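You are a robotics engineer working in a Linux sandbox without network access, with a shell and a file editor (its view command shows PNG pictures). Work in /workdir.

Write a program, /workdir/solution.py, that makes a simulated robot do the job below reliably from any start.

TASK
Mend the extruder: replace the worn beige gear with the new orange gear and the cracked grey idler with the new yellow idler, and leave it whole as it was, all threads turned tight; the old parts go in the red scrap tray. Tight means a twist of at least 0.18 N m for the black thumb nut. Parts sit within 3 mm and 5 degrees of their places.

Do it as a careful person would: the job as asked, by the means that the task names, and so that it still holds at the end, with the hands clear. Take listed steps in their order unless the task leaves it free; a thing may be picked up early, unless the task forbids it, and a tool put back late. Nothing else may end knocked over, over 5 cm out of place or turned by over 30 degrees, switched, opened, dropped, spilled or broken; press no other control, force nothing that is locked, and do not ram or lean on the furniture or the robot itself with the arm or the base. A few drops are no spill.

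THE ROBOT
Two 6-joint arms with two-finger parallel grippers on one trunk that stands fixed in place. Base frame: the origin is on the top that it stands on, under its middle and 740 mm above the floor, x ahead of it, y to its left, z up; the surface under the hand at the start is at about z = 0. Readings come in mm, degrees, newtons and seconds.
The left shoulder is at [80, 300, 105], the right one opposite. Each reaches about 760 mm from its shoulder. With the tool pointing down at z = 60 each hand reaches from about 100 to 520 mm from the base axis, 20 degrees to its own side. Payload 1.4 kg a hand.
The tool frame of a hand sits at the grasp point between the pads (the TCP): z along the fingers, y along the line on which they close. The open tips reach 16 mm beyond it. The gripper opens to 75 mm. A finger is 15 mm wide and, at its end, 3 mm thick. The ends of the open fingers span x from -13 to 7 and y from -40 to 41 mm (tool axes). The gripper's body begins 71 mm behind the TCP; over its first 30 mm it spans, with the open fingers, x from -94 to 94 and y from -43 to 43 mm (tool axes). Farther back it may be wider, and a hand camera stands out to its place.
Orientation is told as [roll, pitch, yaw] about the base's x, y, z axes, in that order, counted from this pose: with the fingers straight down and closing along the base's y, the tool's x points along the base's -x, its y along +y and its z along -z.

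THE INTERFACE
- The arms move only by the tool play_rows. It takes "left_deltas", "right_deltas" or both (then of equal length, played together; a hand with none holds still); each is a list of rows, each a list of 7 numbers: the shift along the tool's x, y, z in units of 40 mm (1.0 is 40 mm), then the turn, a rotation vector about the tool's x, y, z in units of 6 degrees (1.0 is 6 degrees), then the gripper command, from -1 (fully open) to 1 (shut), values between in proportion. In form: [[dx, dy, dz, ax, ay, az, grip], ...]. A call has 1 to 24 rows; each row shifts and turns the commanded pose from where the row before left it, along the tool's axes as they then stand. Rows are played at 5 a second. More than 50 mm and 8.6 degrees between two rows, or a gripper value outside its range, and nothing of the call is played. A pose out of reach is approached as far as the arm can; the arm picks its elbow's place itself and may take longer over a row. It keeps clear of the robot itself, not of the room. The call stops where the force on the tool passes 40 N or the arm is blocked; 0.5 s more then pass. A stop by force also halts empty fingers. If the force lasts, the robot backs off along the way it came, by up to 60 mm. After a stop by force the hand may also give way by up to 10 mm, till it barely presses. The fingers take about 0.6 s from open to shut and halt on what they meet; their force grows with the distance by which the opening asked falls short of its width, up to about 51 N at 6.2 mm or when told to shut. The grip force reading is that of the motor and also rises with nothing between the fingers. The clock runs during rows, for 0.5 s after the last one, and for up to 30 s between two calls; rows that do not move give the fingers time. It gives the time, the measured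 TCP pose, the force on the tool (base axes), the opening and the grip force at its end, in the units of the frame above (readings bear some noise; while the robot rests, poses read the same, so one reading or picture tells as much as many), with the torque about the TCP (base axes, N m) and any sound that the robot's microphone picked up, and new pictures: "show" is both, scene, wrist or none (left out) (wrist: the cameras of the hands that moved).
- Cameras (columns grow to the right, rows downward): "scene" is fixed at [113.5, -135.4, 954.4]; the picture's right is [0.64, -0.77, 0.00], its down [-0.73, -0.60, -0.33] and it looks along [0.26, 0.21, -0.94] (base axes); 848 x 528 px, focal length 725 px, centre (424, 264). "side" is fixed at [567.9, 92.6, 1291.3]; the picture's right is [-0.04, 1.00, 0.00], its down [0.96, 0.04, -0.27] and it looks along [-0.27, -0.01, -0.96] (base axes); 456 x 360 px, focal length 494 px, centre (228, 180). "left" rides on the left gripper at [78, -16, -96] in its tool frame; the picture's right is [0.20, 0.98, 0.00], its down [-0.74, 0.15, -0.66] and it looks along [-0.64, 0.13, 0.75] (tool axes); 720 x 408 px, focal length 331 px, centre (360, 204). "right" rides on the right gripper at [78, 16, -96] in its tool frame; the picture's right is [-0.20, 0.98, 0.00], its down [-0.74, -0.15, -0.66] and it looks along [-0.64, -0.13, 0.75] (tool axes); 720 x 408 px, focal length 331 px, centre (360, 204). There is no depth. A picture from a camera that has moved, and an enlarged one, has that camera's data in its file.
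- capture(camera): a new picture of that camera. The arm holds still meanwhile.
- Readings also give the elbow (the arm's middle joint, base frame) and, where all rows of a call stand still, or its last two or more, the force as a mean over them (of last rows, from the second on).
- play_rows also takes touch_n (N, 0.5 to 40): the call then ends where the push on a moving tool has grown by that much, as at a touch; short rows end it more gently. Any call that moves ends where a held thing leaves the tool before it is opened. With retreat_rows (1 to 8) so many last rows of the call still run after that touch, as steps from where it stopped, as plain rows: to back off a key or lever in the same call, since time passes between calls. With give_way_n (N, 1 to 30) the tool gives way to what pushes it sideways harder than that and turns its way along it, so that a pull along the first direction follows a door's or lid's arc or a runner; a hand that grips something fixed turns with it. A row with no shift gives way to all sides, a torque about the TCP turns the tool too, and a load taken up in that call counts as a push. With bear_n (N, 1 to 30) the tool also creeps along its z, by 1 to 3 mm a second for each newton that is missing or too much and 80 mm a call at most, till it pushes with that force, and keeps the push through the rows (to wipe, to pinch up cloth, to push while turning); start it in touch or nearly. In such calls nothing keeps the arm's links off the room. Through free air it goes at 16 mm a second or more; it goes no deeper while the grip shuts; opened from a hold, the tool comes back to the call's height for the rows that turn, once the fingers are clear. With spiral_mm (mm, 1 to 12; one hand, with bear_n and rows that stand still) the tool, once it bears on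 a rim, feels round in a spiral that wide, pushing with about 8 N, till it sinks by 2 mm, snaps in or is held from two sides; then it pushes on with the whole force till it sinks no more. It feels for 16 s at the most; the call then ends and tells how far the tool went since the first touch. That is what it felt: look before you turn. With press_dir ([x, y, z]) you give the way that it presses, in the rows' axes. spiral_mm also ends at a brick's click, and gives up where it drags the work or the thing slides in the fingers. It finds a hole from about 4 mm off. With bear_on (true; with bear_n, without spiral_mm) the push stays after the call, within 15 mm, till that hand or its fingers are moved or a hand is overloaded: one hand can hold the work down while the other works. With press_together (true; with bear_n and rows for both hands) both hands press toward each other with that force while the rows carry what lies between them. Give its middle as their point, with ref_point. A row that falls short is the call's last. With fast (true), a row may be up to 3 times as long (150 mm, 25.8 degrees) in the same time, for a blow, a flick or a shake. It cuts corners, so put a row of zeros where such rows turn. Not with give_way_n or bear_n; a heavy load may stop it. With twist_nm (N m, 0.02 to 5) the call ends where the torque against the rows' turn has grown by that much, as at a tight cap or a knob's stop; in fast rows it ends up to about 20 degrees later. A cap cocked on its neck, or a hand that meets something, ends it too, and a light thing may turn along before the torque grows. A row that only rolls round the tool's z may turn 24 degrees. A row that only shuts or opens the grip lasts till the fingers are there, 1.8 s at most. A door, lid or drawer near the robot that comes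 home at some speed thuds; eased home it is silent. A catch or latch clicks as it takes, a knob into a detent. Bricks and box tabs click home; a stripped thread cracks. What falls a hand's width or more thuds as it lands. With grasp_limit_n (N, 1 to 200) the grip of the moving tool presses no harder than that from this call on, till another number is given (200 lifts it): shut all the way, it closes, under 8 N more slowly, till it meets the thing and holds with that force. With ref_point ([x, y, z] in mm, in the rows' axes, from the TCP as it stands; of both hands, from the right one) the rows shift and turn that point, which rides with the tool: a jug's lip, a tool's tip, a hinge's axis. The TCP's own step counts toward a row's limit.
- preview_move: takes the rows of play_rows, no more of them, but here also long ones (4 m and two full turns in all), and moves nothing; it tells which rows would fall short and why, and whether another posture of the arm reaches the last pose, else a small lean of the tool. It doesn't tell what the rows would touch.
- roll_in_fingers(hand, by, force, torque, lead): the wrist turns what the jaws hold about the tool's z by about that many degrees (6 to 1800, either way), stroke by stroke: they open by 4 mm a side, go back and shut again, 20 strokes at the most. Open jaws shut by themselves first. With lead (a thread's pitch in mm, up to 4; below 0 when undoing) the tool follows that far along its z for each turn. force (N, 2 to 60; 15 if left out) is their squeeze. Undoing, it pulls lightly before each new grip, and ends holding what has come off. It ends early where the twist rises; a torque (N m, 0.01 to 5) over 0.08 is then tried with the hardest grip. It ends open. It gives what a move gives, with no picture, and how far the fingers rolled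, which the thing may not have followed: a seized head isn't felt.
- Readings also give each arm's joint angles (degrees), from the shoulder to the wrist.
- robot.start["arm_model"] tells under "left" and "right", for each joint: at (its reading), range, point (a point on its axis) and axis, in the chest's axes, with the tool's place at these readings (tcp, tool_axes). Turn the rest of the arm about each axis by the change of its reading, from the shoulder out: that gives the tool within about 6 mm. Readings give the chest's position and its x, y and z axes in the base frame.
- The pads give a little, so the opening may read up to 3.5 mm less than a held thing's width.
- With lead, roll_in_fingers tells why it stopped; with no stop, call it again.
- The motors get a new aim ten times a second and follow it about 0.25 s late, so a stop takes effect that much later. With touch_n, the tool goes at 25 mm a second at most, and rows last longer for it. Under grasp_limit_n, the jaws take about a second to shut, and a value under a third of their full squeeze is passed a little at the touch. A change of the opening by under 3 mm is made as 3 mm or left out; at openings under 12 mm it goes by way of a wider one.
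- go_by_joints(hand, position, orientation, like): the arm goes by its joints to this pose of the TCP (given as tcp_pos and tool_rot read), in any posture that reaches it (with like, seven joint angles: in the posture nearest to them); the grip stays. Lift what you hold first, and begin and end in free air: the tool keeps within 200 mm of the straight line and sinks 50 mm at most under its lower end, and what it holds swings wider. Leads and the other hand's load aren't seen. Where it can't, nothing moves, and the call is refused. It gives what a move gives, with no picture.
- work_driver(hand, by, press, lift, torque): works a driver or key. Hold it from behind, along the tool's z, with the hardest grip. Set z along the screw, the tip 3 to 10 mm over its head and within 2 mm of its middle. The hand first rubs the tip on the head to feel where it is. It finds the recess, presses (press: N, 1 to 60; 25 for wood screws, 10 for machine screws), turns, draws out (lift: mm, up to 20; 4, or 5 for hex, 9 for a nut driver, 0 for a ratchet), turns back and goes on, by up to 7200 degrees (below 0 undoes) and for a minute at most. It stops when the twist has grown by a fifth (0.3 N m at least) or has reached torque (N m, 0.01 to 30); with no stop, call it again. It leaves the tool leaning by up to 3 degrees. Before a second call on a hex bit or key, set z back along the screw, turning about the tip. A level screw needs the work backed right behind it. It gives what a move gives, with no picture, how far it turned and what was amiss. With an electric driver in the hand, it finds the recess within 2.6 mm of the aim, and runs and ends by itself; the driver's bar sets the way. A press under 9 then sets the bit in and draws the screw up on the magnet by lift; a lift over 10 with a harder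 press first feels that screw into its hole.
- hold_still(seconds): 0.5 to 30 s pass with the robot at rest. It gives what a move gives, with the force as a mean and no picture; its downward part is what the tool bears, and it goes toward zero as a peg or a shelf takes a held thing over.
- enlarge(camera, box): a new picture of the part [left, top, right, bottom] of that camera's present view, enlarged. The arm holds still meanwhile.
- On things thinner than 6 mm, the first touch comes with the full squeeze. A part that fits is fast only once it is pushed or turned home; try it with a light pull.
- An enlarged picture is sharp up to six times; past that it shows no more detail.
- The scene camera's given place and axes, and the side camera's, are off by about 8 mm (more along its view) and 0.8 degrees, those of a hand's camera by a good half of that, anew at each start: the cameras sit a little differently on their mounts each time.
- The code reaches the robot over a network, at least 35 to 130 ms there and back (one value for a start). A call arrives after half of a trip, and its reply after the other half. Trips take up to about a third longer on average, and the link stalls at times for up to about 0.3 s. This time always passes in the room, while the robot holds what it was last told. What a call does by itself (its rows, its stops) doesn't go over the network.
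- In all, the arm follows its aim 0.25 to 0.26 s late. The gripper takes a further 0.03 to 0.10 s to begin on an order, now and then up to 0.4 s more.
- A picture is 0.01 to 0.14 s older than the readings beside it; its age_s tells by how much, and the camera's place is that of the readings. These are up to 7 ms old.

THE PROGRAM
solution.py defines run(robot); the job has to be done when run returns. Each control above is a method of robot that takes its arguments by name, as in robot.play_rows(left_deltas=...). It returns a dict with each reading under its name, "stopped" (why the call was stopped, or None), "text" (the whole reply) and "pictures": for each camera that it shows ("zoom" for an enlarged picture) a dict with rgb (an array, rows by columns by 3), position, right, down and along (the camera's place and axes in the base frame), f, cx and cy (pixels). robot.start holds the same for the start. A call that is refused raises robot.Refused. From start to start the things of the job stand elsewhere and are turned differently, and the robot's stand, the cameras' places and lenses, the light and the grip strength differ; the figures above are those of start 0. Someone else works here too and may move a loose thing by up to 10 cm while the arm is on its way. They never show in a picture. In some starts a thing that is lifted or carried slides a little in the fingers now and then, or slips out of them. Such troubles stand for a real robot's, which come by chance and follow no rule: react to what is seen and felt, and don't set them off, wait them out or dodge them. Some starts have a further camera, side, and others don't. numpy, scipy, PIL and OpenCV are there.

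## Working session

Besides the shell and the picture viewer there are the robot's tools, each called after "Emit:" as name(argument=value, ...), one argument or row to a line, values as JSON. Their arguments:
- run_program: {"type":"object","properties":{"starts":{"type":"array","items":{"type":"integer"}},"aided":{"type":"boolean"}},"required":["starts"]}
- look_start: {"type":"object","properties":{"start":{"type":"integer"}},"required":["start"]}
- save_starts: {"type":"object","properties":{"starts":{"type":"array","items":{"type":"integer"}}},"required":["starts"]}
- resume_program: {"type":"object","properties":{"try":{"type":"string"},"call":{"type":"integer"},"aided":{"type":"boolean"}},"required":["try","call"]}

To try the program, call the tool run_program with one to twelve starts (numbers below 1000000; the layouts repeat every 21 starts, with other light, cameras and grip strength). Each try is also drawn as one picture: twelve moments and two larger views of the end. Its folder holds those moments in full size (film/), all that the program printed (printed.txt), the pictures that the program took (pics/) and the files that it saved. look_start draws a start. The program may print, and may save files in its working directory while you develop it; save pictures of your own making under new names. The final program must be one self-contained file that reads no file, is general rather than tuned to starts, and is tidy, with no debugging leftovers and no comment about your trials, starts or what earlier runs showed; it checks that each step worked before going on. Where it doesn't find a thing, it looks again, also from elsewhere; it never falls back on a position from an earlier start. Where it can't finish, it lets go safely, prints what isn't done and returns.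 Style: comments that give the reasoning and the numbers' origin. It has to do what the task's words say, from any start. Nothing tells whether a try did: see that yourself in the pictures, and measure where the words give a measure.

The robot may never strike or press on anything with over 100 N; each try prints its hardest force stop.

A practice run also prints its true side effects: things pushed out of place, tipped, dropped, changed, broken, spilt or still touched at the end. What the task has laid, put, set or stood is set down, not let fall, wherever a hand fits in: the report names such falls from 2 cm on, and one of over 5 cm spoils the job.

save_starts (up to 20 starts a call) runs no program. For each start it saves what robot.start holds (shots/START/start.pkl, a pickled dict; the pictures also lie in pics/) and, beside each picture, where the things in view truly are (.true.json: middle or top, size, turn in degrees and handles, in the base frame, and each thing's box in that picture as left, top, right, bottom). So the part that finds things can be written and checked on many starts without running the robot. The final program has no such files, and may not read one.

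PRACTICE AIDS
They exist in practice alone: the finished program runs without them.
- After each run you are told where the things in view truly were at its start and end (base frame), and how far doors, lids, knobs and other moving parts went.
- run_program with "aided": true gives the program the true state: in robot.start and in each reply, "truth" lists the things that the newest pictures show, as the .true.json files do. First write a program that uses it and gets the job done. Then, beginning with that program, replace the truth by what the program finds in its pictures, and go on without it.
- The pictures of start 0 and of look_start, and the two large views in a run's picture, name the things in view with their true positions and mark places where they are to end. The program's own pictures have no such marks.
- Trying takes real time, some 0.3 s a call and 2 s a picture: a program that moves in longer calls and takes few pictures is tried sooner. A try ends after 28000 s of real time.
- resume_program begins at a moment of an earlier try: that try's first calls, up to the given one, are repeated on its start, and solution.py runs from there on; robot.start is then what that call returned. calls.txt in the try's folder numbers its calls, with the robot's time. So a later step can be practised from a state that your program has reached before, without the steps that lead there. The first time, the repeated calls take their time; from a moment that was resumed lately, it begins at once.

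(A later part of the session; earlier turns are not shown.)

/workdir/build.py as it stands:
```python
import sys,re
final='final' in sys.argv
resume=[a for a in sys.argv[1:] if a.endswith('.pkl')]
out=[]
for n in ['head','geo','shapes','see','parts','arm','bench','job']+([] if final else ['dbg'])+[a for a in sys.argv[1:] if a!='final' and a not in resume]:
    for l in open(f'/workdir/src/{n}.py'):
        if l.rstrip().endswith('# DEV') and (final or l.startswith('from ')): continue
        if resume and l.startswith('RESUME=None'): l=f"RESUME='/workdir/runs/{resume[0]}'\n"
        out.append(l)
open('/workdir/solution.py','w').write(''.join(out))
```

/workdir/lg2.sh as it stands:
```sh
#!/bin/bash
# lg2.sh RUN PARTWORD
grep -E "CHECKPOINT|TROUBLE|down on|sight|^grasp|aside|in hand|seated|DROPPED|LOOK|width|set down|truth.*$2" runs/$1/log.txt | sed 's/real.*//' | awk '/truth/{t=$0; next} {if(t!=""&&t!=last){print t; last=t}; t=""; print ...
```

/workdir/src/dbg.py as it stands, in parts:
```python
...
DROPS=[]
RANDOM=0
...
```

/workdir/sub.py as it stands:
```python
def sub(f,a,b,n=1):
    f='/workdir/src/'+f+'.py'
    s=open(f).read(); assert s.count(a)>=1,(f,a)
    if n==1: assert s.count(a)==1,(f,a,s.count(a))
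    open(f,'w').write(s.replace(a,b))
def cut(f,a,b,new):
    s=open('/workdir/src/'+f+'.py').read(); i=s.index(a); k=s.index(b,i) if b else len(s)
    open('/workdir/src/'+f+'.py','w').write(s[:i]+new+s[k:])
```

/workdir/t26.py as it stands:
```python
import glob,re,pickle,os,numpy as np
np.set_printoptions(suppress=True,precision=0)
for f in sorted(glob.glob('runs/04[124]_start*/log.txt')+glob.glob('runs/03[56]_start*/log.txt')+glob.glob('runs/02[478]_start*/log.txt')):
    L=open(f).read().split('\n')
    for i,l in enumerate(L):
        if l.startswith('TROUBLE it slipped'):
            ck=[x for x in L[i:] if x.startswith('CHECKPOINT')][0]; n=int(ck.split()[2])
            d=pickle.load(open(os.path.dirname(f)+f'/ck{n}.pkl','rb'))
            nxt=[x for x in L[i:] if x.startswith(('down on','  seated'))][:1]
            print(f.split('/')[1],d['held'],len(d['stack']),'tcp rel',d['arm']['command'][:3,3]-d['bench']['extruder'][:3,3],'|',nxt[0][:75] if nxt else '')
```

```bash
cd /workdir && sed -i 's/^            d=pickle.load/            if not os.path.exists(os.path.dirname(f)+f"\/ck{n}.pkl"): print(f,ck[:110]); continue\n            d=pickle.load/' t26.py && python3 t26.py; df -h /workdir | tail -1; ls runs/036_start25 | wc -l; grep -c . runs/044_start5076/calls.txt; for s in 5076 39080 140081 962083; do grep -B3 "TROUBLE" runs/044_start$s/log.txt | cut -c1-260; done
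```

```text
027_start10 old idler 1 tcp rel [ 26.  54. 245.] |   seated old gear [-0.01 -0.14 -0.16 -0.09  0.14 -5.32]
027_start11 cover 2 tcp rel [  3.   2. 154.] |   seated old idler [-0.07 -0.01  0.14 -0.54 -0.45  0.24]
035_start39 cover 2 tcp rel [-113.   39.  107.] | down on cover 0.33 [102.27 117.85   1.18] [23.73  2.65]
runs/036_start25/log.txt CHECKPOINT call 386 t 615.30 stack ['new gear', 'new idler', 'cover'] held thumb nut real 513.74
runs/036_start26/log.txt CHECKPOINT call 119 t 223.80 stack ['old gear', 'old idler', 'cover'] held thumb nut real 188.11
runs/036_start31/log.txt CHECKPOINT call 406 t 614.40 stack ['new gear', 'new idler', 'cover'] held thumb nut real 516.61
runs/036_start35/log.txt CHECKPOINT call 216 t 369.00 stack [] held old gear real 322.42
041_start41 cover 2 tcp rel [125.  33. 112.] | down on cover 0.51 [388.3  160.4   -1.93] [15.78  2.95]
041_start48 thumb nut 3 tcp rel [ -4.   5. 135.] |   seated thumb nut [ 0.11 -0.21  5.79  0.66  0.7   0.  ]
044_start140081 cover 2 tcp rel [116.  77.  94.] | down on cover 0.82 [377.7  197.01  -3.01] [-0.24  1.31]
044_start39080 cover 2 tcp rel [131.  17. 149.] | down on cover 0.29 [386.9  169.91  -2.41] [51.63  1.61]
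044_start5076 thumb nut 3 tcp rel [-147. -302.   97.] | down on thumb nut 0.89 [134.38  45.56   3.91] [-2.33  1.29]
044_start551082 thumb nut 3 tcp rel [-113.  -36.   99.] | down on thumb nut 0.75 [196.68  22.51  11.65] [-157.32  178.44]
044_start962083 new gear 0 tcp rel [-128.   -2.  150.] | down on new gear 0.63 [157.81 123.62   4.49] [-43.5    0.65]
/dev/vda        252G   14G   68G  17% /
112
538
LOOK 13 t 231.10 tcp [137.32  46.78 154.86]
  play 2 [-0.19 -0.88  1.09  0.24 -0.54  0.69] [-0.5, 6.1, -3.6] 0.07 23.00 None 
  play 8 [-0.24 -2.46 -8.53 10.11 -0.76  0.37] [0.3, 1.1, 2.0] 0.06 0.00 stopped in row 5 (left hand): the held thing left the tool; the commanded pose is now the measured one heard: thud | stopped in row 5 (left hand): the held thing left the tool; the comman
TROUBLE it slipped out of the fingers 
  width 27.20
  play 8 [-0.38  0.27  0.94 -0.4  -0.51 -0.29] [-2.9, 2.2, -2.9] -0.04 27.20 None 
  play 10 [-0.4   1.79 -0.09 -0.25 -0.65 -0.49] [1.8, 0.5, -2.2] -0.08 0.00 stopped in row 10 (left hand): the held thing left the tool; the commanded pose is now the measured one stopped in row 10 (left hand): the held thing left the tool; the commanded pose 
TROUBLE it slipped out of the fingers 
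  width 27.20
  play 8 [-0.28  0.54  1.25 -0.69 -0.49 -0.43] [-0.8, 1.9, -2.7] -0.01 27.20 None head pan, tilt: [14.0, 58.0]
  play 10 [ -0.43   0.23  15.41 -14.22  -0.53  -0.58] [-0.3, -0.3, -0.6] 0.00 0.00 stopped in row 6 (left hand): the held thing left the tool; the commanded pose is now the measured one head pan, tilt: [14.0, 58.0] | stopped in row 6 (left hand): the held thin
TROUBLE it slipped out of the fingers 
  width 18.40
  play 8 [-0.22  0.74  0.75 -0.22 -0.45 -0.47] [2.4, 0.3, -4.4] -0.07 18.40 None 
  play 9 [-0.34  0.62  1.04 -0.63 -0.61 -0.59] [0.5, 0.3, 0.1] 0.00 0.00 stopped in row 8 (left hand): the held thing left the tool; the commanded pose is now the measured one stopped in row 8 (left hand): the held thing left the tool; the commanded pose is no
TROUBLE it slipped out of the fingers 
```

```bash
cd /workdir && python3 - <<'EOF'
from sub import sub
sub('dbg',"        if RANDOM>=100:","""        if 50<=RANDOM<100: DROPS[:]=[(order[k],int(r+rng.integers(1,12))) for k,r in enumerate((9,11,13,20))]
        if RANDOM>=100:""")
sub('dbg',"RANDOM=0\n","RANDOM=50\n")
EOF
python3 build.py
```

```text
(no output)
```

Emit:
run_program(
  starts=[100,101,102,103,104,105,106,108],
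  aided=true,
)

```text
start 100: the program ran to its end; ended at 1151 s after 732 calls; force stops 0; side effects: none; picture: runs/045_start100/film.png
truly, at the start (base frame, mm): orange gear middle [145.0, 188.0, 12.0], turned -65.0 degrees; yellow idler middle [110.0, 80.0, 6.0], turned 106.0 degrees; extruder cover middle [230.0, 70.0, 84.0], turned -90.0 degrees; black thumb nut middle [230.0, 80.0, 94.0], turned -90.0 degrees; worn beige gear middle [230.0, 80.0, 67.0], turned -90.0 degrees; cracked grey idler middle [230.0, 105.0, 73.0], turned -90.0 degrees; red scrap tray top [245.0, -78.0, 4.0], turned -90.0 degrees; fan bridge middle [375.0, -380.0, 23.0], turned -90.0 degrees; bridge rest middle [375.0, -380.0, 6.0], turned -90.0 degrees; controller leaflet middle [529.0, -380.0, 133.0], turned -90.0 degrees; stepper driver middle [290.0, -228.0, 18.0], turned -90.0 degrees; spares board middle [259.0, 241.0, 11.0], turned -87.0 degrees; stepper driver middle [290.0, -176.0, 18.0], turned -90.0 degrees; stepper driver middle [240.0, -228.0, 18.0], turned -90.0 degrees; extruder leaflet middle [542.0, 151.0, 133.0], turned -83.0 degrees; driver holder middle [240.0, -202.0, 6.0], turned -90.0 degrees
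truly, at the end (base frame, mm): orange gear middle [230.0, 80.0, 67.0], turned -165.0 degrees; yellow idler middle [230.0, 105.0, 73.0], turned -90.0 degrees; extruder cover middle [230.0, 70.0, 84.0], turned -90.0 degrees; black thumb nut middle [230.0, 80.0, 95.0], turned -41.0 degrees; worn beige gear middle [206.0, -85.0, 16.0], turned -95.0 degrees; cracked grey idler middle [267.0, -81.0, 10.0], turned -119.0 degrees; red scrap tray top [245.0, -78.0, 4.0], turned -90.0 degrees; fan bridge middle [375.0, -380.0, 23.0], turned -90.0 degrees; bridge rest middle [375.0, -380.0, 6.0], turned -90.0 degrees; controller leaflet middle [529.0, -380.0, 133.0], turned -90.0 degrees; stepper driver middle [290.0, -228.0, 18.0], turned -90.0 degrees; stepper driver middle [290.0, -176.0, 18.0], turned -90.0 degrees; stepper driver middle [240.0, -228.0, 18.0], turned -90.0 degrees; driver holder middle [240.0, -202.0, 6.0], turned -90.0 degrees; stepper driver middle [240.0, -176.0, 18.0], turned -90.0 degrees; motor pinion middle [230.0, 45.0, 60.0], turned to 0.0 degrees (shut 0.0, open 360.0)
truly, parts that move: motor pinion turns from 0 (shut) to 360 (open) degrees: 0 at the start, -0.1 to 0 on the way, 0 at the end
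Trouble: it slipped out of the fingers
Trouble: it slipped out of the fingers
Trouble: it slipped out of the fingers
Trouble: the hand is held up by something
Trouble: it slipped out of the fingers
Trouble: the new idler is not where it was
Done.

start 101: the program ran to its end; ended at 936 s after 661 calls; force stops 0; side effects: none; picture: runs/045_start101/film.png
truly, at the start (base frame, mm): orange gear middle [287.0, 409.0, 19.0], turned 106.0 degrees; yellow idler middle [124.0, 496.0, 6.0], turned 10.0 degrees; extruder cover middle [280.0, 320.0, 84.0], turned -90.0 degrees; black thumb nut middle [280.0, 330.0, 94.0], turned -90.0 degrees; worn beige gear middle [280.0, 330.0, 67.0], turned -90.0 degrees; cracked grey idler middle [280.0, 355.0, 73.0], turned -90.0 degrees; red scrap tray top [295.0, 172.0, 4.0], turned -90.0 degrees; black terminal plug middle [354.0, -308.0, 18.0], turned -90.0 degrees; motor pinion middle [280.0, 295.0, 60.0], turned to 0.0 degrees (shut 0.0, open 360.0); green terminal plug middle [312.0, -282.0, 18.0], turned -90.0 degrees; orange terminal plug middle [312.0, -334.0, 18.0], turned -90.0 degrees; plug holder middle [290.0, -308.0, 8.0], turned -90.0 degrees; grey relay middle [268.0, -282.0, 23.0], turned -90.0 degrees; memory stick middle [268.0, -334.0, 28.0], turned -90.0 degrees; red scrap tray middle [295.0, 172.0, 12.0], turned -90.0 degrees; fan bridge middle [425.0, -130.0, 23.0], turned -90.0 degrees
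truly, at the end (base frame, mm): orange gear middle [280.0, 330.0, 67.0], turned -100.0 degrees; yellow idler middle [280.0, 355.0, 73.0], turned -90.0 degrees; extruder cover middle [280.0, 320.0, 84.0], turned -90.0 degrees; black thumb nut middle [222.0, 144.0, 16.0], turned -65.0 degrees; worn beige gear middle [251.0, 171.0, 16.0], turned 9.0 degrees; cracked grey idler middle [316.0, 182.0, 10.0], turned -89.0 degrees; red scrap tray top [294.0, 172.0, 4.0], turned -90.0 degrees; black terminal plug middle [354.0, -308.0, 18.0], turned -90.0 degrees; plug holder middle [290.0, -308.0, 8.0], turned -90.0 degrees; grey relay middle [268.0, -282.0, 23.0], turned -90.0 degrees; motor pinion middle [280.0, 295.0, 60.0], turned to -1.2 degrees (shut 0.0, open 360.0); fan bridge middle [425.0, -130.0, 23.0], turned -90.0 degrees; red fuse middle [228.0, -282.0, 16.0], turned -90.0 degrees; blue fuse middle [228.0, -334.0, 16.0], turned -90.0 degrees; bridge rest middle [425.0, -130.0, 6.0], turned -90.0 degrees; controller leaflet middle [579.0, -130.0, 133.0], turned -90.0 degrees
truly, parts that move: motor pinion turns from 0 (shut) to 360 (open) degrees: 0 at the start, -1.2 to 0 on the way, -1.2 at the end
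Trouble: it slipped out of the fingers
Trouble: there is no room to grasp the thumb nut
Trouble: there is no room to grasp the thumb nut
Trouble: there is no room to grasp the thumb nut
Trouble: it slipped out of the fingers
Trouble: it slipped out of the fingers
Trouble: it slipped out of the fingers
Trouble: the new idler is not where it was
Trouble: there is no room to grasp the thumb nut
Trouble: there is no room to grasp the thumb nut
Trouble: there is no room to grasp the thumb nut
Trouble: there is no room to grasp the thumb nut
Trouble: there is no room to grasp the thumb nut
Trouble: there is no room to grasp the thumb nut
Trouble: there is no room to grasp the thumb nut
Trouble: there is no room to grasp the thumb nut
Trouble: there is no room to grasp the thumb nut
Trouble: there is no room to grasp the thumb nut
Trouble: there is no room to grasp the thumb nut
Trouble: there is no room to grasp the thumb nut
Not done: the thumb nut is not fitted; the thumb nut is not tight

start 102: the program ran to its end; ended at 818 s after 1014 calls; force stops 0; side effects: none; picture: runs/045_start102/film.png
truly, at the start (base frame, mm): orange gear middle [248.0, 175.0, 17.0], turned 91.0 degrees; yellow idler middle [254.0, 285.0, 14.0], turned 42.0 degrees; extruder cover middle [230.0, 70.0, 84.0], turned -90.0 degrees; black thumb nut middle [230.0, 80.0, 94.0], turned -90.0 degrees; worn beige gear middle [230.0, 80.0, 67.0], turned -90.0 degrees; cracked grey idler middle [230.0, 105.0, 73.0], turned -90.0 degrees; red scrap tray top [245.0, -78.0, 4.0], turned -90.0 degrees; fan bridge middle [375.0, -380.0, 23.0], turned -90.0 degrees; bridge rest middle [375.0, -380.0, 6.0], turned -90.0 degrees; controller leaflet middle [529.0, -380.0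, 133.0], turned -90.0 degrees; stepper driver middle [290.0, -228.0, 18.0], turned -90.0 degrees; spares board middle [281.0, 278.0, 11.0], turned -55.0 degrees; stepper driver middle [290.0, -176.0, 18.0], turned -90.0 degrees; stepper driver middle [240.0, -228.0, 18.0], turned -90.0 degrees; driver holder middle [240.0, -202.0, 6.0], turned -90.0 degrees; stepper driver middle [240.0, -176.0, 18.0], turned -90.0 degrees
truly, at the end (base frame, mm): orange gear middle [230.0, 80.0, 67.0], turned -27.0 degrees; yellow idler middle [230.0, 105.0, 73.0], turned -90.0 degrees; extruder cover middle [46.0, 153.0, 4.0], turned 176.0 degrees; black thumb nut middle [342.0, 198.0, 7.0], turned -157.0 degrees; worn beige gear middle [207.0, -83.0, 16.0], turned -94.0 degrees; cracked grey idler middle [273.0, -86.0, 10.0], turned -90.0 degrees; red scrap tray top [245.0, -78.0, 4.0], turned -90.0 degrees; fan bridge middle [375.0, -380.0, 23.0], turned -90.0 degrees; bridge rest middle [375.0, -380.0, 6.0], turned -90.0 degrees; controller leaflet middle [529.0, -380.0, 133.0], turned -90.0 degrees; stepper driver middle [290.0, -228.0, 18.0], turned -90.0 degrees; stepper driver middle [290.0, -176.0, 18.0], turned -90.0 degrees; motor pinion middle [230.0, 45.0, 60.0], turned to 0.3 degrees (shut 0.0, open 360.0); stepper driver middle [240.0, -228.0, 18.0], turned -90.0 degrees; driver holder middle [240.0, -202.0, 6.0], turned -90.0 degrees; stepper driver middle [240.0, -176.0, 18.0], turned -90.0 degrees
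truly, parts that move: motor pinion turns from 0 (shut) to 360 (open) degrees: 0 at the start, 0 to 0.3 on the way, 0.3 at the end
Trouble: it slipped out of the fingers
Trouble: it slipped out of the fingers
Trouble: there is no room to grasp the cover
Trouble: there is no room to grasp the cover
Trouble: there is no room to grasp the cover
Trouble: it slipped out of the fingers
Trouble: it slipped out of the fingers
Trouble: there is no room to grasp the cover
Trouble: there is no room to grasp the cover
Trouble: there is no room to grasp the cover
Trouble: there is no room to grasp the cover
Trouble: there is no room to grasp the cover
Trouble: there is no room to grasp the cover
Trouble: there is no room to grasp the cover
Trouble: there is no room to grasp the cover
Trouble: there is no room to grasp the cover
Trouble: there is no room to grasp the cover
Trouble: there is no room to grasp the cover
Trouble: there is no room to grasp the cover
Not done: the cover is not fitted; the thumb nut is not fitted; the thumb nut is not tight

start 103: the program ran to its end; ended at 1308 s after 878 calls; force stops 0; side effects: ext nut on the floor; picture: runs/045_start103/film.png
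truly, at the start (base frame, mm): orange gear middle [196.0, 359.0, 17.0], turned 68.0 degrees; yellow idler middle [295.0, 358.0, 11.0], turned 65.0 degrees; extruder cover middle [230.0, 120.0, 84.0], turned -90.0 degrees; black thumb nut middle [230.0, 130.0, 94.0], turned -90.0 degrees; worn beige gear middle [230.0, 130.0, 67.0], turned -90.0 degrees; cracked grey idler middle [230.0, 155.0, 73.0], turned -90.0 degrees; red scrap tray top [245.0, -28.0, 4.0], turned -90.0 degrees; fan bridge middle [375.0, -330.0, 23.0], turned -90.0 degrees; bridge rest middle [375.0, -330.0, 6.0], turned -90.0 degrees; controller leaflet middle [529.0, -330.0, 133.0], turned -90.0 degrees; extruder leaflet middle [529.0, 237.0, 133.0], turned -91.0 degrees; spares board middle [296.0, 297.0, 11.0], turned -90.0 degrees; stepper driver middle [290.0, -178.0, 18.0], turned -90.0 degrees; stepper driver middle [240.0, -178.0, 18.0], turned -90.0 degrees; stepper driver middle [290.0, -126.0, 18.0], turned -90.0 degrees; driver holder middle [240.0, -152.0, 6.0], turned -90.0 degrees
truly, at the end (base frame, mm): orange gear middle [230.0, 130.0, 67.0], turned 6.0 degrees; yellow idler middle [230.0, 155.0, 73.0], turned -90.0 degrees; extruder cover middle [230.0, 120.0, 84.0], turned -90.0 degrees; black thumb nut middle [-294.0, 114.0, -728.0], turned 1.0 degrees; worn beige gear middle [215.0, -39.0, 19.0], turned -165.0 degrees; cracked grey idler middle [272.0, -30.0, 10.0], turned 30.0 degrees; red scrap tray top [247.0, -39.0, 4.0], turned -88.0 degrees; fan bridge middle [375.0, -330.0, 23.0], turned -90.0 degrees; bridge rest middle [375.0, -330.0, 6.0], turned -90.0 degrees; controller leaflet middle [529.0, -330.0, 133.0], turned -90.0 degrees; stepper driver middle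 [290.0, -178.0, 18.0], turned -90.0 degrees; stepper driver middle [240.0, -178.0, 18.0], turned -90.0 degrees; stepper driver middle [290.0, -126.0, 18.0], turned -90.0 degrees; motor pinion middle [230.0, 95.0, 60.0], turned to 0.0 degrees (shut 0.0, open 360.0); driver holder middle [240.0, -152.0, 6.0], turned -90.0 degrees; spares board middle [296.0, 297.0, 11.0], turned -90.0 degrees
truly, parts that move: motor pinion turns from 0 (shut) to 360 (open) degrees: 0 at the start, 0 to 0 on the way, 0 at the end
Trouble: it slipped out of the fingers
Trouble: there is no room to grasp the thumb nut
Trouble: there is no room to grasp the thumb nut
Trouble: there is no room to grasp the thumb nut
Trouble: it slipped out of the fingers
Trouble: it slipped out of the fingers
Trouble: there is no room to grasp the old idler
Trouble: it slipped out of the fingers
Trouble: there is no room to grasp the thumb nut
Trouble: there is no room to grasp the thumb nut
Trouble: there is no room to grasp the thumb nut
Trouble: there is no room to grasp the thumb nut
Trouble: there is no room to grasp the thumb nut
Trouble: there is no room to grasp the thumb nut
Trouble: there is no room to grasp the thumb nut
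Trouble: there is no room to grasp the thumb nut
Trouble: there is no room to grasp the thumb nut
Trouble: there is no room to grasp the thumb nut
Trouble: there is no room to grasp the thumb nut
Trouble: there is no room to grasp the thumb nut
Not done: the thumb nut is not fitted; the thumb nut is not tight

start 104: the program ran to its end; ended at 1171 s after 777 calls; force stops 0; side effects: none; picture: runs/045_start104/film.png
truly, at the start (base frame, mm): orange gear middle [326.0, 324.0, 19.0], turned 16.0 degrees; yellow idler middle [135.0, 151.0, 6.0], turned -153.0 degrees; extruder cover middle [280.0, 120.0, 84.0], turned -90.0 degrees; black thumb nut middle [280.0, 130.0, 94.0], turned -90.0 degrees; worn beige gear middle [280.0, 130.0, 67.0], turned -90.0 degrees; cracked grey idler middle [280.0, 155.0, 73.0], turned -90.0 degrees; red scrap tray top [295.0, -28.0, 4.0], turned -90.0 degrees; fan bridge middle [425.0, -330.0, 23.0], turned -90.0 degrees; bridge rest middle [425.0, -330.0, 6.0], turned -90.0 degrees; spares board middle [292.0, 270.0, 11.0], turned -89.0 degrees; stepper driver middle [340.0, -178.0, 18.0], turned -90.0 degrees; controller leaflet middle [579.0, -330.0, 133.0], turned -90.0 degrees; stepper driver middle [290.0, -178.0, 18.0], turned -90.0 degrees; stepper driver middle [340.0, -126.0, 18.0], turned -90.0 degrees; driver holder middle [290.0, -152.0, 6.0], turned -90.0 degrees; extruder leaflet middle [569.0, 159.0, 133.0], turned -74.0 degrees
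truly, at the end (base frame, mm): orange gear middle [280.0, 130.0, 67.0], turned -59.0 degrees; yellow idler middle [280.0, 155.0, 73.0], turned -90.0 degrees; extruder cover middle [280.0, 120.0, 84.0], turned -90.0 degrees; black thumb nut middle [280.0, 130.0, 95.0], turned -161.0 degrees; worn beige gear middle [256.0, -31.0, 16.0], turned -86.0 degrees; cracked grey idler middle [318.0, -33.0, 10.0], turned -122.0 degrees; red scrap tray top [295.0, -28.0, 4.0], turned -90.0 degrees; fan bridge middle [425.0, -330.0, 23.0], turned -90.0 degrees; bridge rest middle [425.0, -330.0, 6.0], turned -90.0 degrees; stepper driver middle [340.0, -178.0, 18.0], turned -90.0 degrees; controller leaflet middle [579.0, -330.0, 133.0], turned -90.0 degrees; stepper driver middle [290.0, -178.0, 18.0], turned -90.0 degrees; stepper driver middle [340.0, -126.0, 18.0], turned -90.0 degrees; driver holder middle [290.0, -152.0, 6.0], turned -90.0 degrees; motor pinion middle [280.0, 95.0, 60.0], turned to -1.6 degrees (shut 0.0, open 360.0); stepper driver middle [290.0, -126.0, 18.0], turned -90.0 degrees
truly, parts that move: motor pinion turns from 0 (shut) to 360 (open) degrees: 0 at the start, -1.6 to 0 on the way, -1.6 at the end
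Trouble: it slipped out of the fingers
Trouble: the thumb nut is not where it was
Trouble: the fingers do not get down to the thumb nut
Trouble: the thumb nut is not where it was
Trouble: it slipped out of the fingers
Trouble: it slipped out of the fingers
Trouble: it slipped out of the fingers
Trouble: it slipped out of the fingers
Trouble: the thumb nut does not get tight
Trouble: the thumb nut does not get tight
Done.

start 105: the program ran to its end; ended at 1835 s after 1881 calls; force stops 0; side effects: ext gear old was dropped, not set down; picture: runs/045_start105/film.png
truly, at the start (base frame, mm): orange gear middle [329.0, 250.0, 24.0], turned 66.0 degrees; yellow idler middle [376.0, 65.0, 6.0], turned 178.0 degrees; extruder cover middle [280.0, 70.0, 84.0], turned -90.0 degrees; black thumb nut middle [280.0, 80.0, 94.0], turned -90.0 degrees; worn beige gear middle [280.0, 80.0, 67.0], turned -90.0 degrees; cracked grey idler middle [280.0, 105.0, 73.0], turned -90.0 degrees; red scrap tray top [295.0, -78.0, 4.0], turned -90.0 degrees; stepper driver middle [340.0, -228.0, 18.0], turned -90.0 degrees; fan bridge middle [425.0, -380.0, 23.0], turned -90.0 degrees; bridge rest middle [425.0, -380.0, 6.0], turned -90.0 degrees; spares board middle [291.0, 244.0, 11.0], turned -95.0 degrees; stepper driver middle [290.0, -228.0, 18.0], turned -90.0 degrees; stepper driver middle [340.0, -176.0, 18.0], turned -90.0 degrees; driver holder middle [290.0, -202.0, 6.0], turned -90.0 degrees; stepper driver middle [290.0, -176.0, 18.0], turned -90.0 degrees; controller leaflet middle [579.0, -380.0, 133.0], turned -90.0 degrees
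truly, at the end (base frame, mm): orange gear middle [280.0, 80.0, 67.0], turned 58.0 degrees; yellow idler middle [280.0, 105.0, 73.0], turned -90.0 degrees; extruder cover middle [280.0, 70.0, 84.0], turned -90.0 degrees; black thumb nut middle [115.0, 359.0, 7.0], turned -134.0 degrees; worn beige gear middle [83.0, 164.0, 12.0], turned -36.0 degrees; cracked grey idler middle [319.0, -68.0, 10.0], turned -88.0 degrees; red scrap tray top [295.0, -78.0, 4.0], turned -90.0 degrees; stepper driver middle [340.0, -228.0, 18.0], turned -90.0 degrees; fan bridge middle [425.0, -380.0, 23.0], turned -90.0 degrees; bridge rest middle [425.0, -380.0, 6.0], turned -90.0 degrees; stepper driver middle [290.0, -228.0, 18.0], turned -90.0 degrees; stepper driver middle [340.0, -176.0, 18.0], turned -90.0 degrees; driver holder middle [290.0, -202.0, 6.0], turned -90.0 degrees; stepper driver middle [290.0, -176.0, 18.0], turned -90.0 degrees; controller leaflet middle [579.0, -380.0, 133.0], turned -90.0 degrees; steel thumb nut middle [235.0, -228.0, 13.0], turned -90.0 degrees
truly, parts that move: motor pinion turns from 0 (shut) to 360 (open) degrees: 0 at the start, 0 to 0 on the way, 0 at the end
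Trouble: it slipped out of the fingers
Trouble: the thumb nut is not where it was
Trouble: the thumb nut was not found
Trouble: the thumb nut was not found
Trouble: it slipped out of the fingers
Trouble: it slipped out of the fingers
Trouble: it slipped out of the fingers
Trouble: it slipped out of the fingers
Trouble: there is no room to grasp the old gear
Trouble: there is no room to grasp the old gear
Trouble: there is no room to grasp the old gear
Trouble: the thumb nut was not found
Trouble: the thumb nut was not found
Trouble: there is no room to grasp the thumb nut
Trouble: there is no room to grasp the thumb nut
Trouble: there is no room to grasp the thumb nut
Trouble: there is no room to grasp the thumb nut
Trouble: there is no room to grasp the thumb nut
Trouble: there is no room to grasp the thumb nut
Trouble: there is no room to grasp the thumb nut
Trouble: there is no room to grasp the thumb nut
Trouble: there is no room to grasp the thumb nut
Trouble: there is no room to grasp the thumb nut
Not done: the old gear is not in the scrap tray; the thumb nut is not fitted; the thumb nut is not tight

start 106: the program ran to its end; ended at 1957 s after 1269 calls; force stops 0; side effects: ext gear old on the floor; ext gear old was dropped, not set down; picture: runs/045_start106/film.png
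truly, at the start (base frame, mm): orange gear middle [411.0, 230.0, 19.0], turned 24.0 degrees; yellow idler middle [378.0, 127.0, 6.0], turned 62.0 degrees; extruder cover middle [280.0, 120.0, 84.0], turned -90.0 degrees; black thumb nut middle [280.0, 130.0, 94.0], turned -90.0 degrees; worn beige gear middle [280.0, 130.0, 67.0], turned -90.0 degrees; cracked grey idler middle [280.0, 155.0, 73.0], turned -90.0 degrees; red scrap tray top [295.0, -28.0, 4.0], turned -90.0 degrees; fan bridge middle [425.0, -330.0, 23.0], turned -90.0 degrees; bridge rest middle [425.0, -330.0, 6.0], turned -90.0 degrees; spares board middle [312.0, 252.0, 11.0], turned -91.0 degrees; stepper driver middle [340.0, -178.0, 18.0], turned -90.0 degrees; controller leaflet middle [579.0, -330.0, 133.0], turned -90.0 degrees; stepper driver middle [290.0, -178.0, 18.0], turned -90.0 degrees; stepper driver middle [340.0, -126.0, 18.0], turned -90.0 degrees; driver holder middle [290.0, -152.0, 6.0], turned -90.0 degrees; stepper driver middle [290.0, -126.0, 18.0], turned -90.0 degrees
truly, at the end (base frame, mm): orange gear middle [280.0, 130.0, 67.0], turned 47.0 degrees; yellow idler middle [280.0, 155.0, 73.0], turned -90.0 degrees; extruder cover middle [280.0, 120.0, 84.0], turned -90.0 degrees; black thumb nut middle [280.0, 130.0, 95.0], turned -155.0 degrees; worn beige gear middle [-383.0, 152.0, -713.0], turned 173.0 degrees; cracked grey idler middle [319.0, -22.0, 10.0], turned -91.0 degrees; red scrap tray top [295.0, -28.0, 4.0], turned -90.0 degrees; fan bridge middle [425.0, -330.0, 23.0], turned -90.0 degrees; bridge rest middle [425.0, -330.0, 6.0], turned -90.0 degrees; stepper driver middle [340.0, -178.0, 18.0], turned -90.0 degrees; controller leaflet middle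 [579.0, -330.0, 133.0], turned -90.0 degrees; stepper driver middle [290.0, -178.0, 18.0], turned -90.0 degrees; motor pinion middle [280.0, 95.0, 60.0], turned to 0.3 degrees (shut 0.0, open 360.0); stepper driver middle [340.0, -126.0, 18.0], turned -90.0 degrees; driver holder middle [290.0, -152.0, 6.0], turned -90.0 degrees; stepper driver middle [290.0, -126.0, 18.0], turned -90.0 degrees
truly, parts that move: motor pinion turns from 0 (shut) to 360 (open) degrees: 0 at the start, 0 to 0.3 on the way, 0.3 at the end
Trouble: it slipped out of the fingers
Trouble: it slipped out of the fingers
Trouble: it slipped out of the fingers
Trouble: it slipped out of the fingers
Trouble: the old gear was not found
Trouble: the old gear was not found
Trouble: the old gear was not found
Trouble: the cover is not where it was
Trouble: the old gear was not found
Trouble: the old gear was not found
Trouble: the old gear was not found
Trouble: the old gear was not found
Trouble: the old gear was not found
Trouble: the old gear was not found
Trouble: the old gear was not found
Trouble: the old gear was not found
Trouble: the old gear was not found
Trouble: the old gear was not found
Trouble: the old gear was not found
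Trouble: the old gear was not found
Not done: the old gear is not in the scrap tray

start 108: the program ran to its end; ended at 1280 s after 790 calls; force stops 0; side effects: none; picture: runs/045_start108/film.png
truly, at the start (base frame, mm): orange gear middle [164.0, 465.0, 12.0], turned 23.0 degrees; yellow idler middle [370.0, 591.0, 6.0], turned 160.0 degrees; extruder cover middle [280.0, 320.0, 84.0], turned -90.0 degrees; black thumb nut middle [280.0, 330.0, 94.0], turned -90.0 degrees; worn beige gear middle [280.0, 330.0, 67.0], turned -90.0 degrees; cracked grey idler middle [280.0, 355.0, 73.0], turned -90.0 degrees; red scrap tray top [295.0, 172.0, 4.0], turned -90.0 degrees; black terminal plug middle [354.0, -308.0, 18.0], turned -90.0 degrees; motor pinion middle [280.0, 295.0, 60.0], turned to 0.0 degrees (shut 0.0, open 360.0); green terminal plug middle [312.0, -282.0, 18.0], turned -90.0 degrees; orange terminal plug middle [312.0, -334.0, 18.0], turned -90.0 degrees; plug holder middle [290.0, -308.0, 8.0], turned -90.0 degrees; grey relay middle [268.0, -282.0, 23.0], turned -90.0 degrees; memory stick middle [268.0, -334.0, 28.0], turned -90.0 degrees; extruder leaflet middle [574.0, 381.0, 133.0], turned -76.0 degrees; red scrap tray middle [295.0, 172.0, 12.0], turned -90.0 degrees
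truly, at the end (base frame, mm): orange gear middle [280.0, 330.0, 67.0], turned -70.0 degrees; yellow idler middle [280.0, 355.0, 73.0], turned -90.0 degrees; extruder cover middle [280.0, 320.0, 84.0], turned -90.0 degrees; black thumb nut middle [280.0, 330.0, 94.0], turned -104.0 degrees; worn beige gear middle [254.0, 174.0, 16.0], turned -149.0 degrees; cracked grey idler middle [316.0, 179.0, 10.0], turned -91.0 degrees; red scrap tray top [295.0, 169.0, 4.0], turned -90.0 degrees; black terminal plug middle [354.0, -308.0, 18.0], turned -90.0 degrees; green terminal plug middle [312.0, -282.0, 18.0], turned -90.0 degrees; orange terminal plug middle [312.0, -334.0, 18.0], turned -90.0 degrees; plug holder middle [290.0, -308.0, 8.0], turned -90.0 degrees; grey relay middle [268.0, -282.0, 23.0], turned -90.0 degrees; memory stick middle [268.0, -334.0, 28.0], turned -90.0 degrees; motor pinion middle [280.0, 295.0, 60.0], turned to 0.0 degrees (shut 0.0, open 360.0); fan bridge middle [425.0, -130.0, 23.0], turned -90.0 degrees; red fuse middle [228.0, -282.0, 16.0], turned -90.0 degrees
truly, parts that move: motor pinion turns from 0 (shut) to 360 (open) degrees: 0 at the start, 0 to 0 on the way, 0 at the end
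Trouble: it slipped out of the fingers
Trouble: it slipped out of the fingers
Trouble: it slipped out of the fingers
Trouble: it slipped out of the fingers
Trouble: it slipped out of the fingers
Trouble: the old gear is not where it was
Trouble: the old gear is not where it was
Trouble: the old gear is not where it was
Trouble: the old gear is not where it was
Trouble: the old gear is not where it was
Done.
```

```bash
cd /workdir && sed -i 's/^RANDOM=50$/RANDOM=0/' src/dbg.py && python3 build.py final && cmp solution.py old/v8/solution_final.py && echo same-as-run-043
for s in 101 102 103 105 106; do echo == $s; grep -E "DROPPED" runs/045_start$s/log.txt; done; echo; ./lg2.sh 045_start103 "thumb" | grep -v LOOK | sed -n 4,22p; echo; grep -E "wind|at nut|TROUBLE|seated thumb|torque grew" runs/045_start104/log.txt | tail -95 | awk '/wind/{printf "%s ",$3; t=$4; next}{if(t!="")print " tips",t; t=""; print}' | cut -c1-130
```

```text
same-as-run-043
== 101
DROPPED ('thumb nut', 16) tcp [276.6  228.08 153.96]
DROPPED ('cover', 12) tcp [284.2  335.01 156.83]
DROPPED ('old idler', 14) tcp [283.14 357.36 144.32]
DROPPED ('old gear', 24) tcp [293.86 287.33 157.99]
== 102
DROPPED ('thumb nut', 17) tcp [240.63 133.75 154.43]
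DROPPED ('cover', 18) tcp [104.84 101.29 155.3 ]
DROPPED ('old idler', 17) tcp [219.17 112.06 154.15]
DROPPED ('old gear', 22) tcp [219.88  78.42 158.74]
== 103
DROPPED ('thumb nut', 11) tcp [242.62 130.8  156.69]
DROPPED ('cover', 22) tcp [122.81  80.13 154.76]
DROPPED ('old idler', 18) tcp [241.72 162.54 159.96]
DROPPED ('old gear', 28) tcp [268.74 -17.85 162.  ]
== 105
DROPPED ('thumb nut', 12) tcp [261.36  73.96 160.38]
DROPPED ('cover', 15) tcp [276.53  90.4  155.63]
DROPPED ('old idler', 18) tcp [275.71 111.   159.88]
DROPPED ('old gear', 29) tcp [227.32  48.58 189.94]
== 106
DROPPED ('thumb nut', 19) tcp [200.09 100.31 153.03]
DROPPED ('cover', 22) tcp [108.27  62.07 152.71]
DROPPED ('old idler', 14) tcp [276.25 160.24 144.11]
DROPPED ('old gear', 25) tcp [241.65  93.95 169.99]

sight new idler 0.82 [307.71 353.84   3.11] [156.4   16.64]
CHECKPOINT call 36 t 56.10 stack ['old gear', 'old idler', 'cover', 'thumb nut'] held None 
  seated thumb nut [ 0.08  0.13  0.17  0.64 -0.74 -0.  ]
  truth black thumb nut [228.0, 132.0, 132.0] -4.00 1
DROPPED ('thumb nut', 11) tcp [242.62 130.8  156.69]
TROUBLE it slipped out of the fingers 
CHECKPOINT call 116 t 220.20 stack ['old gear', 'old idler', 'cover'] held thumb nut 
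  truth black thumb nut [-294.0, 114.0, -728.0] 1.00 90
  seated thumb nut False
down on thumb nut 0.27 [286.53  74.74  62.97] [-23.78  45.34]
down on thumb nut 0.20 [232.68  92.16  62.65] [120.94  55.2 ]
sight thumb nut 0.46 [246.99 160.01  53.75] [-3.15 13.74]
down on thumb nut 0.32 [314.5   36.38  13.38] [-8.58 46.55]
down on thumb nut 0.13 [204.89 150.42  69.3 ] [-72.87  89.6 ]
sight thumb nut 0.41 [521.28  95.15  15.19] [76.14 89.68]
down on thumb nut 0.41 [497.46 109.16  20.77] [-88.71  72.22]
down on, closer 0.67 [495.12 112.27  28.14] 72.68
TROUBLE there is no room to grasp the thumb nut 
CHECKPOINT call 197 t 361.80 stack ['old gear', 'old idler', 'cover'] held None 

  seated thumb nut [ 0.45  0.23  0.61  0.96 -0.95  0.  ]
  at nut 0.61 [-0.52  0.19 -0.69 -0.15 -0.09  0.23]
  at nut 1.22 [-0.74 -0.42 -1.38 -0.06 -0.09  0.13]
  at nut 1.83 [-0.38 -0.43 -0.24 -0.16  0.01  0.13]
  at nut 2.44 [-0.35 -1.1  -0.62 -0.16 -0.09  0.03]
  at nut 3.05 [-0.6  -0.8   0.29 -0.06  0.12 -0.06]
  at nut 3.66 [-0.32 -0.61 -0.26 -0.15 -0.3   0.12]
  at nut 4.27 [ 0.02 -0.4   1.05 -0.06 -0.29 -0.08]
  at nut 4.88 [-0.52 -0.05 -1.6  -0.16  0.01  0.13]
  at nut 5.49 [-0.24  0.25 -0.89 -0.05 -0.09  0.03]
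  at nut 6.11 [-0.22 -0.78  0.94 -0.06 -0.29  0.02]
TROUBLE it slipped out of the fingers 
TROUBLE the thumb nut is not where it was 
TROUBLE the fingers do not get down to the thumb nut 
TROUBLE the thumb nut is not where it was 
TROUBLE it slipped out of the fingers 
TROUBLE it slipped out of the fingers 
TROUBLE it slipped out of the fingers 
TROUBLE it slipped out of the fingers 
  seated thumb nut [ 0.17 -0.43  1.78  0.58 -0.41 -0.  ]
  seated thumb nut [ 0.22 -0.16  0.61 -0.26 -0.36  0.  ]
  at nut 0.61 [ 0.45  0.7  -1.8   0.38 -0.46 -0.1 ]
  at nut 0.05 [ 0.33  0.32 -1.55 -0.03 -0.56  0.  ]
  at nut -0.51 [ 0.19  0.48 -1.37  0.07 -0.36 -0.1 ]
  at nut -1.07 [ 0.03  0.96 -1.98  0.07 -0.45  0.2 ]
  at nut -1.63 [ 0.02  1.08 -0.78 -0.04  0.05 -0.02]
TROUBLE the thumb nut does not get tight 
  seated thumb nut [ 0.43  0.55 -2.29 -0.46 -1.13  0.  ]
  at nut -2.29 [ 0.17  0.61  0.76  0.04 -0.04 -0.15]
  at nut -2.85 [ 0.4   0.44 -1.35  0.04 -0.34  0.16]
  at nut -3.41 [-0.11  1.26 -1.13  0.24  0.07  0.14]
  at nut -3.98 [ 0.2   0.81 -0.38 -0.15 -0.45 -0.14]
TROUBLE the thumb nut does not get tight 
  seated thumb nut [ 0.32  0.24 -4.66 -0.8   0.04 -0.  ]
  at nut -4.66 [-0.26  0.73 -1.89  0.31  0.27 -0.11]
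  play 23 [ -7.86  10.77 -13.2    0.98  -0.54  93.63] [0.2, -0.3, 0.8] -0.63 23.00 stopped in row 14 (left hand): the torque grew 
-0.17 0.10 0.35 0.66  tips 94.66
  seated thumb nut [ 0.26 -0.42 -4.38  0.78  0.24 -0.  ]
```

```bash
cd /workdir && ./lg2.sh 045_start104 "thumb" | grep -E "nut|LOOK|TROUBLE" | grep -v CHECKPOINT | awk '/^LOOK/{n=$2; next}{print "L"n, $0}' | cut -c1-130 | awk '!/truth/ || $NF!=last {print} /truth/{last=$NF}' | head -50; cat ov.py | head -30
```

```text
L11   seated thumb nut [ 0.45  0.23  0.61  0.96 -0.95  0.  ]
L11   truth black thumb nut [278.0, 131.0, 134.0] 2.00 1
L12   in hand thumb nut 0.90 [-2.09  0.21 18.33] [ 0.47  1.08 -0.  ]
L12 aside thumb nut 1.58 [170.  70.   0.] 0.21 tilt 0.00 tool 1.18 19173
L12 DROPPED ('thumb nut', 12) tcp [241.51 113.92 151.41]
L12 TROUBLE it slipped out of the fingers 
L12   truth black thumb nut [159.0, 146.0, 13.0] 123.00 132
L13 down on thumb nut 0.32 [156.37 147.64  13.46] [-49.76  85.35]
L14 down on thumb nut 0.38 [153.93 144.98  23.06] [141.72  96.12]
L20 sight thumb nut 0.71 [150.55 142.83  17.96] [-56.88 168.22]
L21 down on thumb nut 0.65 [149.37 142.02  19.13] [-39.31 168.08]
L22 grasp thumb nut 4.14 [ 0.    0.   21.16] lean 0.00 tool 15.97
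L24 grasp thumb nut 5.61 [ 0.    0.   22.41] lean 0.00 tool 23.36
L26 grasp thumb nut 7.23 [ 0.   0.  22.1] lean 0.00 tool 35.58
L28 TROUBLE the thumb nut is not where it was 
L29 down on thumb nut 0.58 [147.79 142.87   0.8 ] [-32.97  15.83]
L30 grasp thumb nut 2.32 [ 0.  0. 19.] lean 0.00 tool 13.29
L32 grasp thumb nut 2.21 [ 0.   -0.   19.09] lean 0.00 tool 8.00
L34 TROUBLE the fingers do not get down to the thumb nut 
L34   truth black thumb nut [159.0, 145.0, 13.0] 123.00 133
L35 down on thumb nut 0.49 [156.15 141.12  10.08] [-83.84  70.48]
L36 grasp thumb nut 24.87 [ 0.   -8.49 15.49] lean 45.00 tool 25.02
L37 TROUBLE the thumb nut is not where it was 
L38 TROUBLE it slipped out of the fingers 
L44 TROUBLE it slipped out of the fingers 
L52 TROUBLE it slipped out of the fingers 
L55 TROUBLE it slipped out of the fingers 
L73   truth black thumb nut [152.0, 140.0, 7.0] 135.00 180
L82 down on thumb nut 0.75 [142.68 136.    14.08] [-135.05  177.96]
L83 grasp thumb nut 0.02 [ 0.  0. 19.] lean 0.00 tool 0.00
L84   truth black thumb nut [150.0, 141.0, 7.0] 134.00 179
L85   in hand thumb nut 0.85 [-0.65  0.01 21.85] [ 0.37  0.73 -0.  ]
L85   truth black thumb nut [280.0, 130.0, 118.0] 166.00 177
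L86   in hand thumb nut 0.86 [-3.49  0.37 24.63] [-0.4  -5.37 -0.  ]
L87   in hand thumb nut 0.83 [-1.83  0.24 23.1 ] [-0.31 -1.61 -0.01]
L87   truth black thumb nut [279.0, 132.0, 117.0] 165.00 179
L88   in hand thumb nut 0.87 [-1.84  0.22 23.16] [-0.28 -1.75 -0.01]
L88   truth black thumb nut [280.0, 130.0, 100.0] 159.00 180
L89   seated thumb nut [ 0.17 -0.43  1.78  0.58 -0.41 -0.  ]
L90   seated thumb nut [ 0.22 -0.16  0.61 -0.26 -0.36  0.  ]
L90 TROUBLE the thumb nut does not get tight 
L91   seated thumb nut [ 0.43  0.55 -2.29 -0.46 -1.13  0.  ]
L91 TROUBLE the thumb nut does not get tight 
L92   seated thumb nut [ 0.32  0.24 -4.66 -0.8   0.04 -0.  ]
L93   seated thumb nut [ 0.26 -0.42 -4.38  0.78  0.24 -0.  ]
from dev import *
import bench as B, arm as A
from bench import *
from mont import mont
for m in (A,B): m.say=lambda *a:None; m.shown=lambda *a:None
class R: pass
def mk():
    r=R(); r.start=pickle.load(open('/workdir/shots/0/start.pkl','rb')); return Bench(r,Arm(r))
def rd(run): return run if '/' in run else sorted(glob.glob(f'/workdir/runs/{run}*'))[-1]
def load(run,n,b=None):
    """bench restored to the state of that look"""
    d=pickle.load(open(f'{rd(run)}/look{n:03d}.pkl','rb')); b=b or mk()
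    V=[View(dict(rgb=rgb,f=f,cx=c[0]+.5,cy=c[1]+.5),mat) for rgb,f,c,mat in d['views']]
    l=Look(V[0],d['q'],d['opening']); l.views=V; l.cam=d['camera']; b.camera=lambda look:look.cam
    P={p.name:p for p in b.parts}; b.mount=d['mount']; b.extruder=d['extruder']; b.stack=[P[k] for k in d['stack']]
    b.held=P.get(d['held']); b.in_hand=d['in_hand']; b.arm.error=d['error']
    for k,v in d['poses'].items(): P[k].pose=v
    f=f'{rd(run)}/fits{n:03d}.pkl'; l.fits=pickle.load(open(f,'rb')) if os.path.exists(f) else {}
    return b,l
def overlay(b,l,plain=False):
    P={p.name:p for p in b.parts+[b.tray]}; out=[]
    for v in l.views:
        im=v.rgb[:,:,::-1].astype(np.uint8).copy()
        for k,(q,T) in ({} if plain else l.fits).items():
            p=P.get(k); draw(v,((p.toothed if v is not l.views[0] else None) or p.shape) if p else b.assembly(),T,b.others(l,p),im,(255,255,255) if p and k[:3]!='old' and len(l.fits)>1 else None)
        out.append(im)
    return out
if __name__=='__main__':
    ims=[]; run=sys.argv[1]; opt=[a for a in sys.argv[2:] if a[0]=='-']
    for a in sys.argv[2:]:
```

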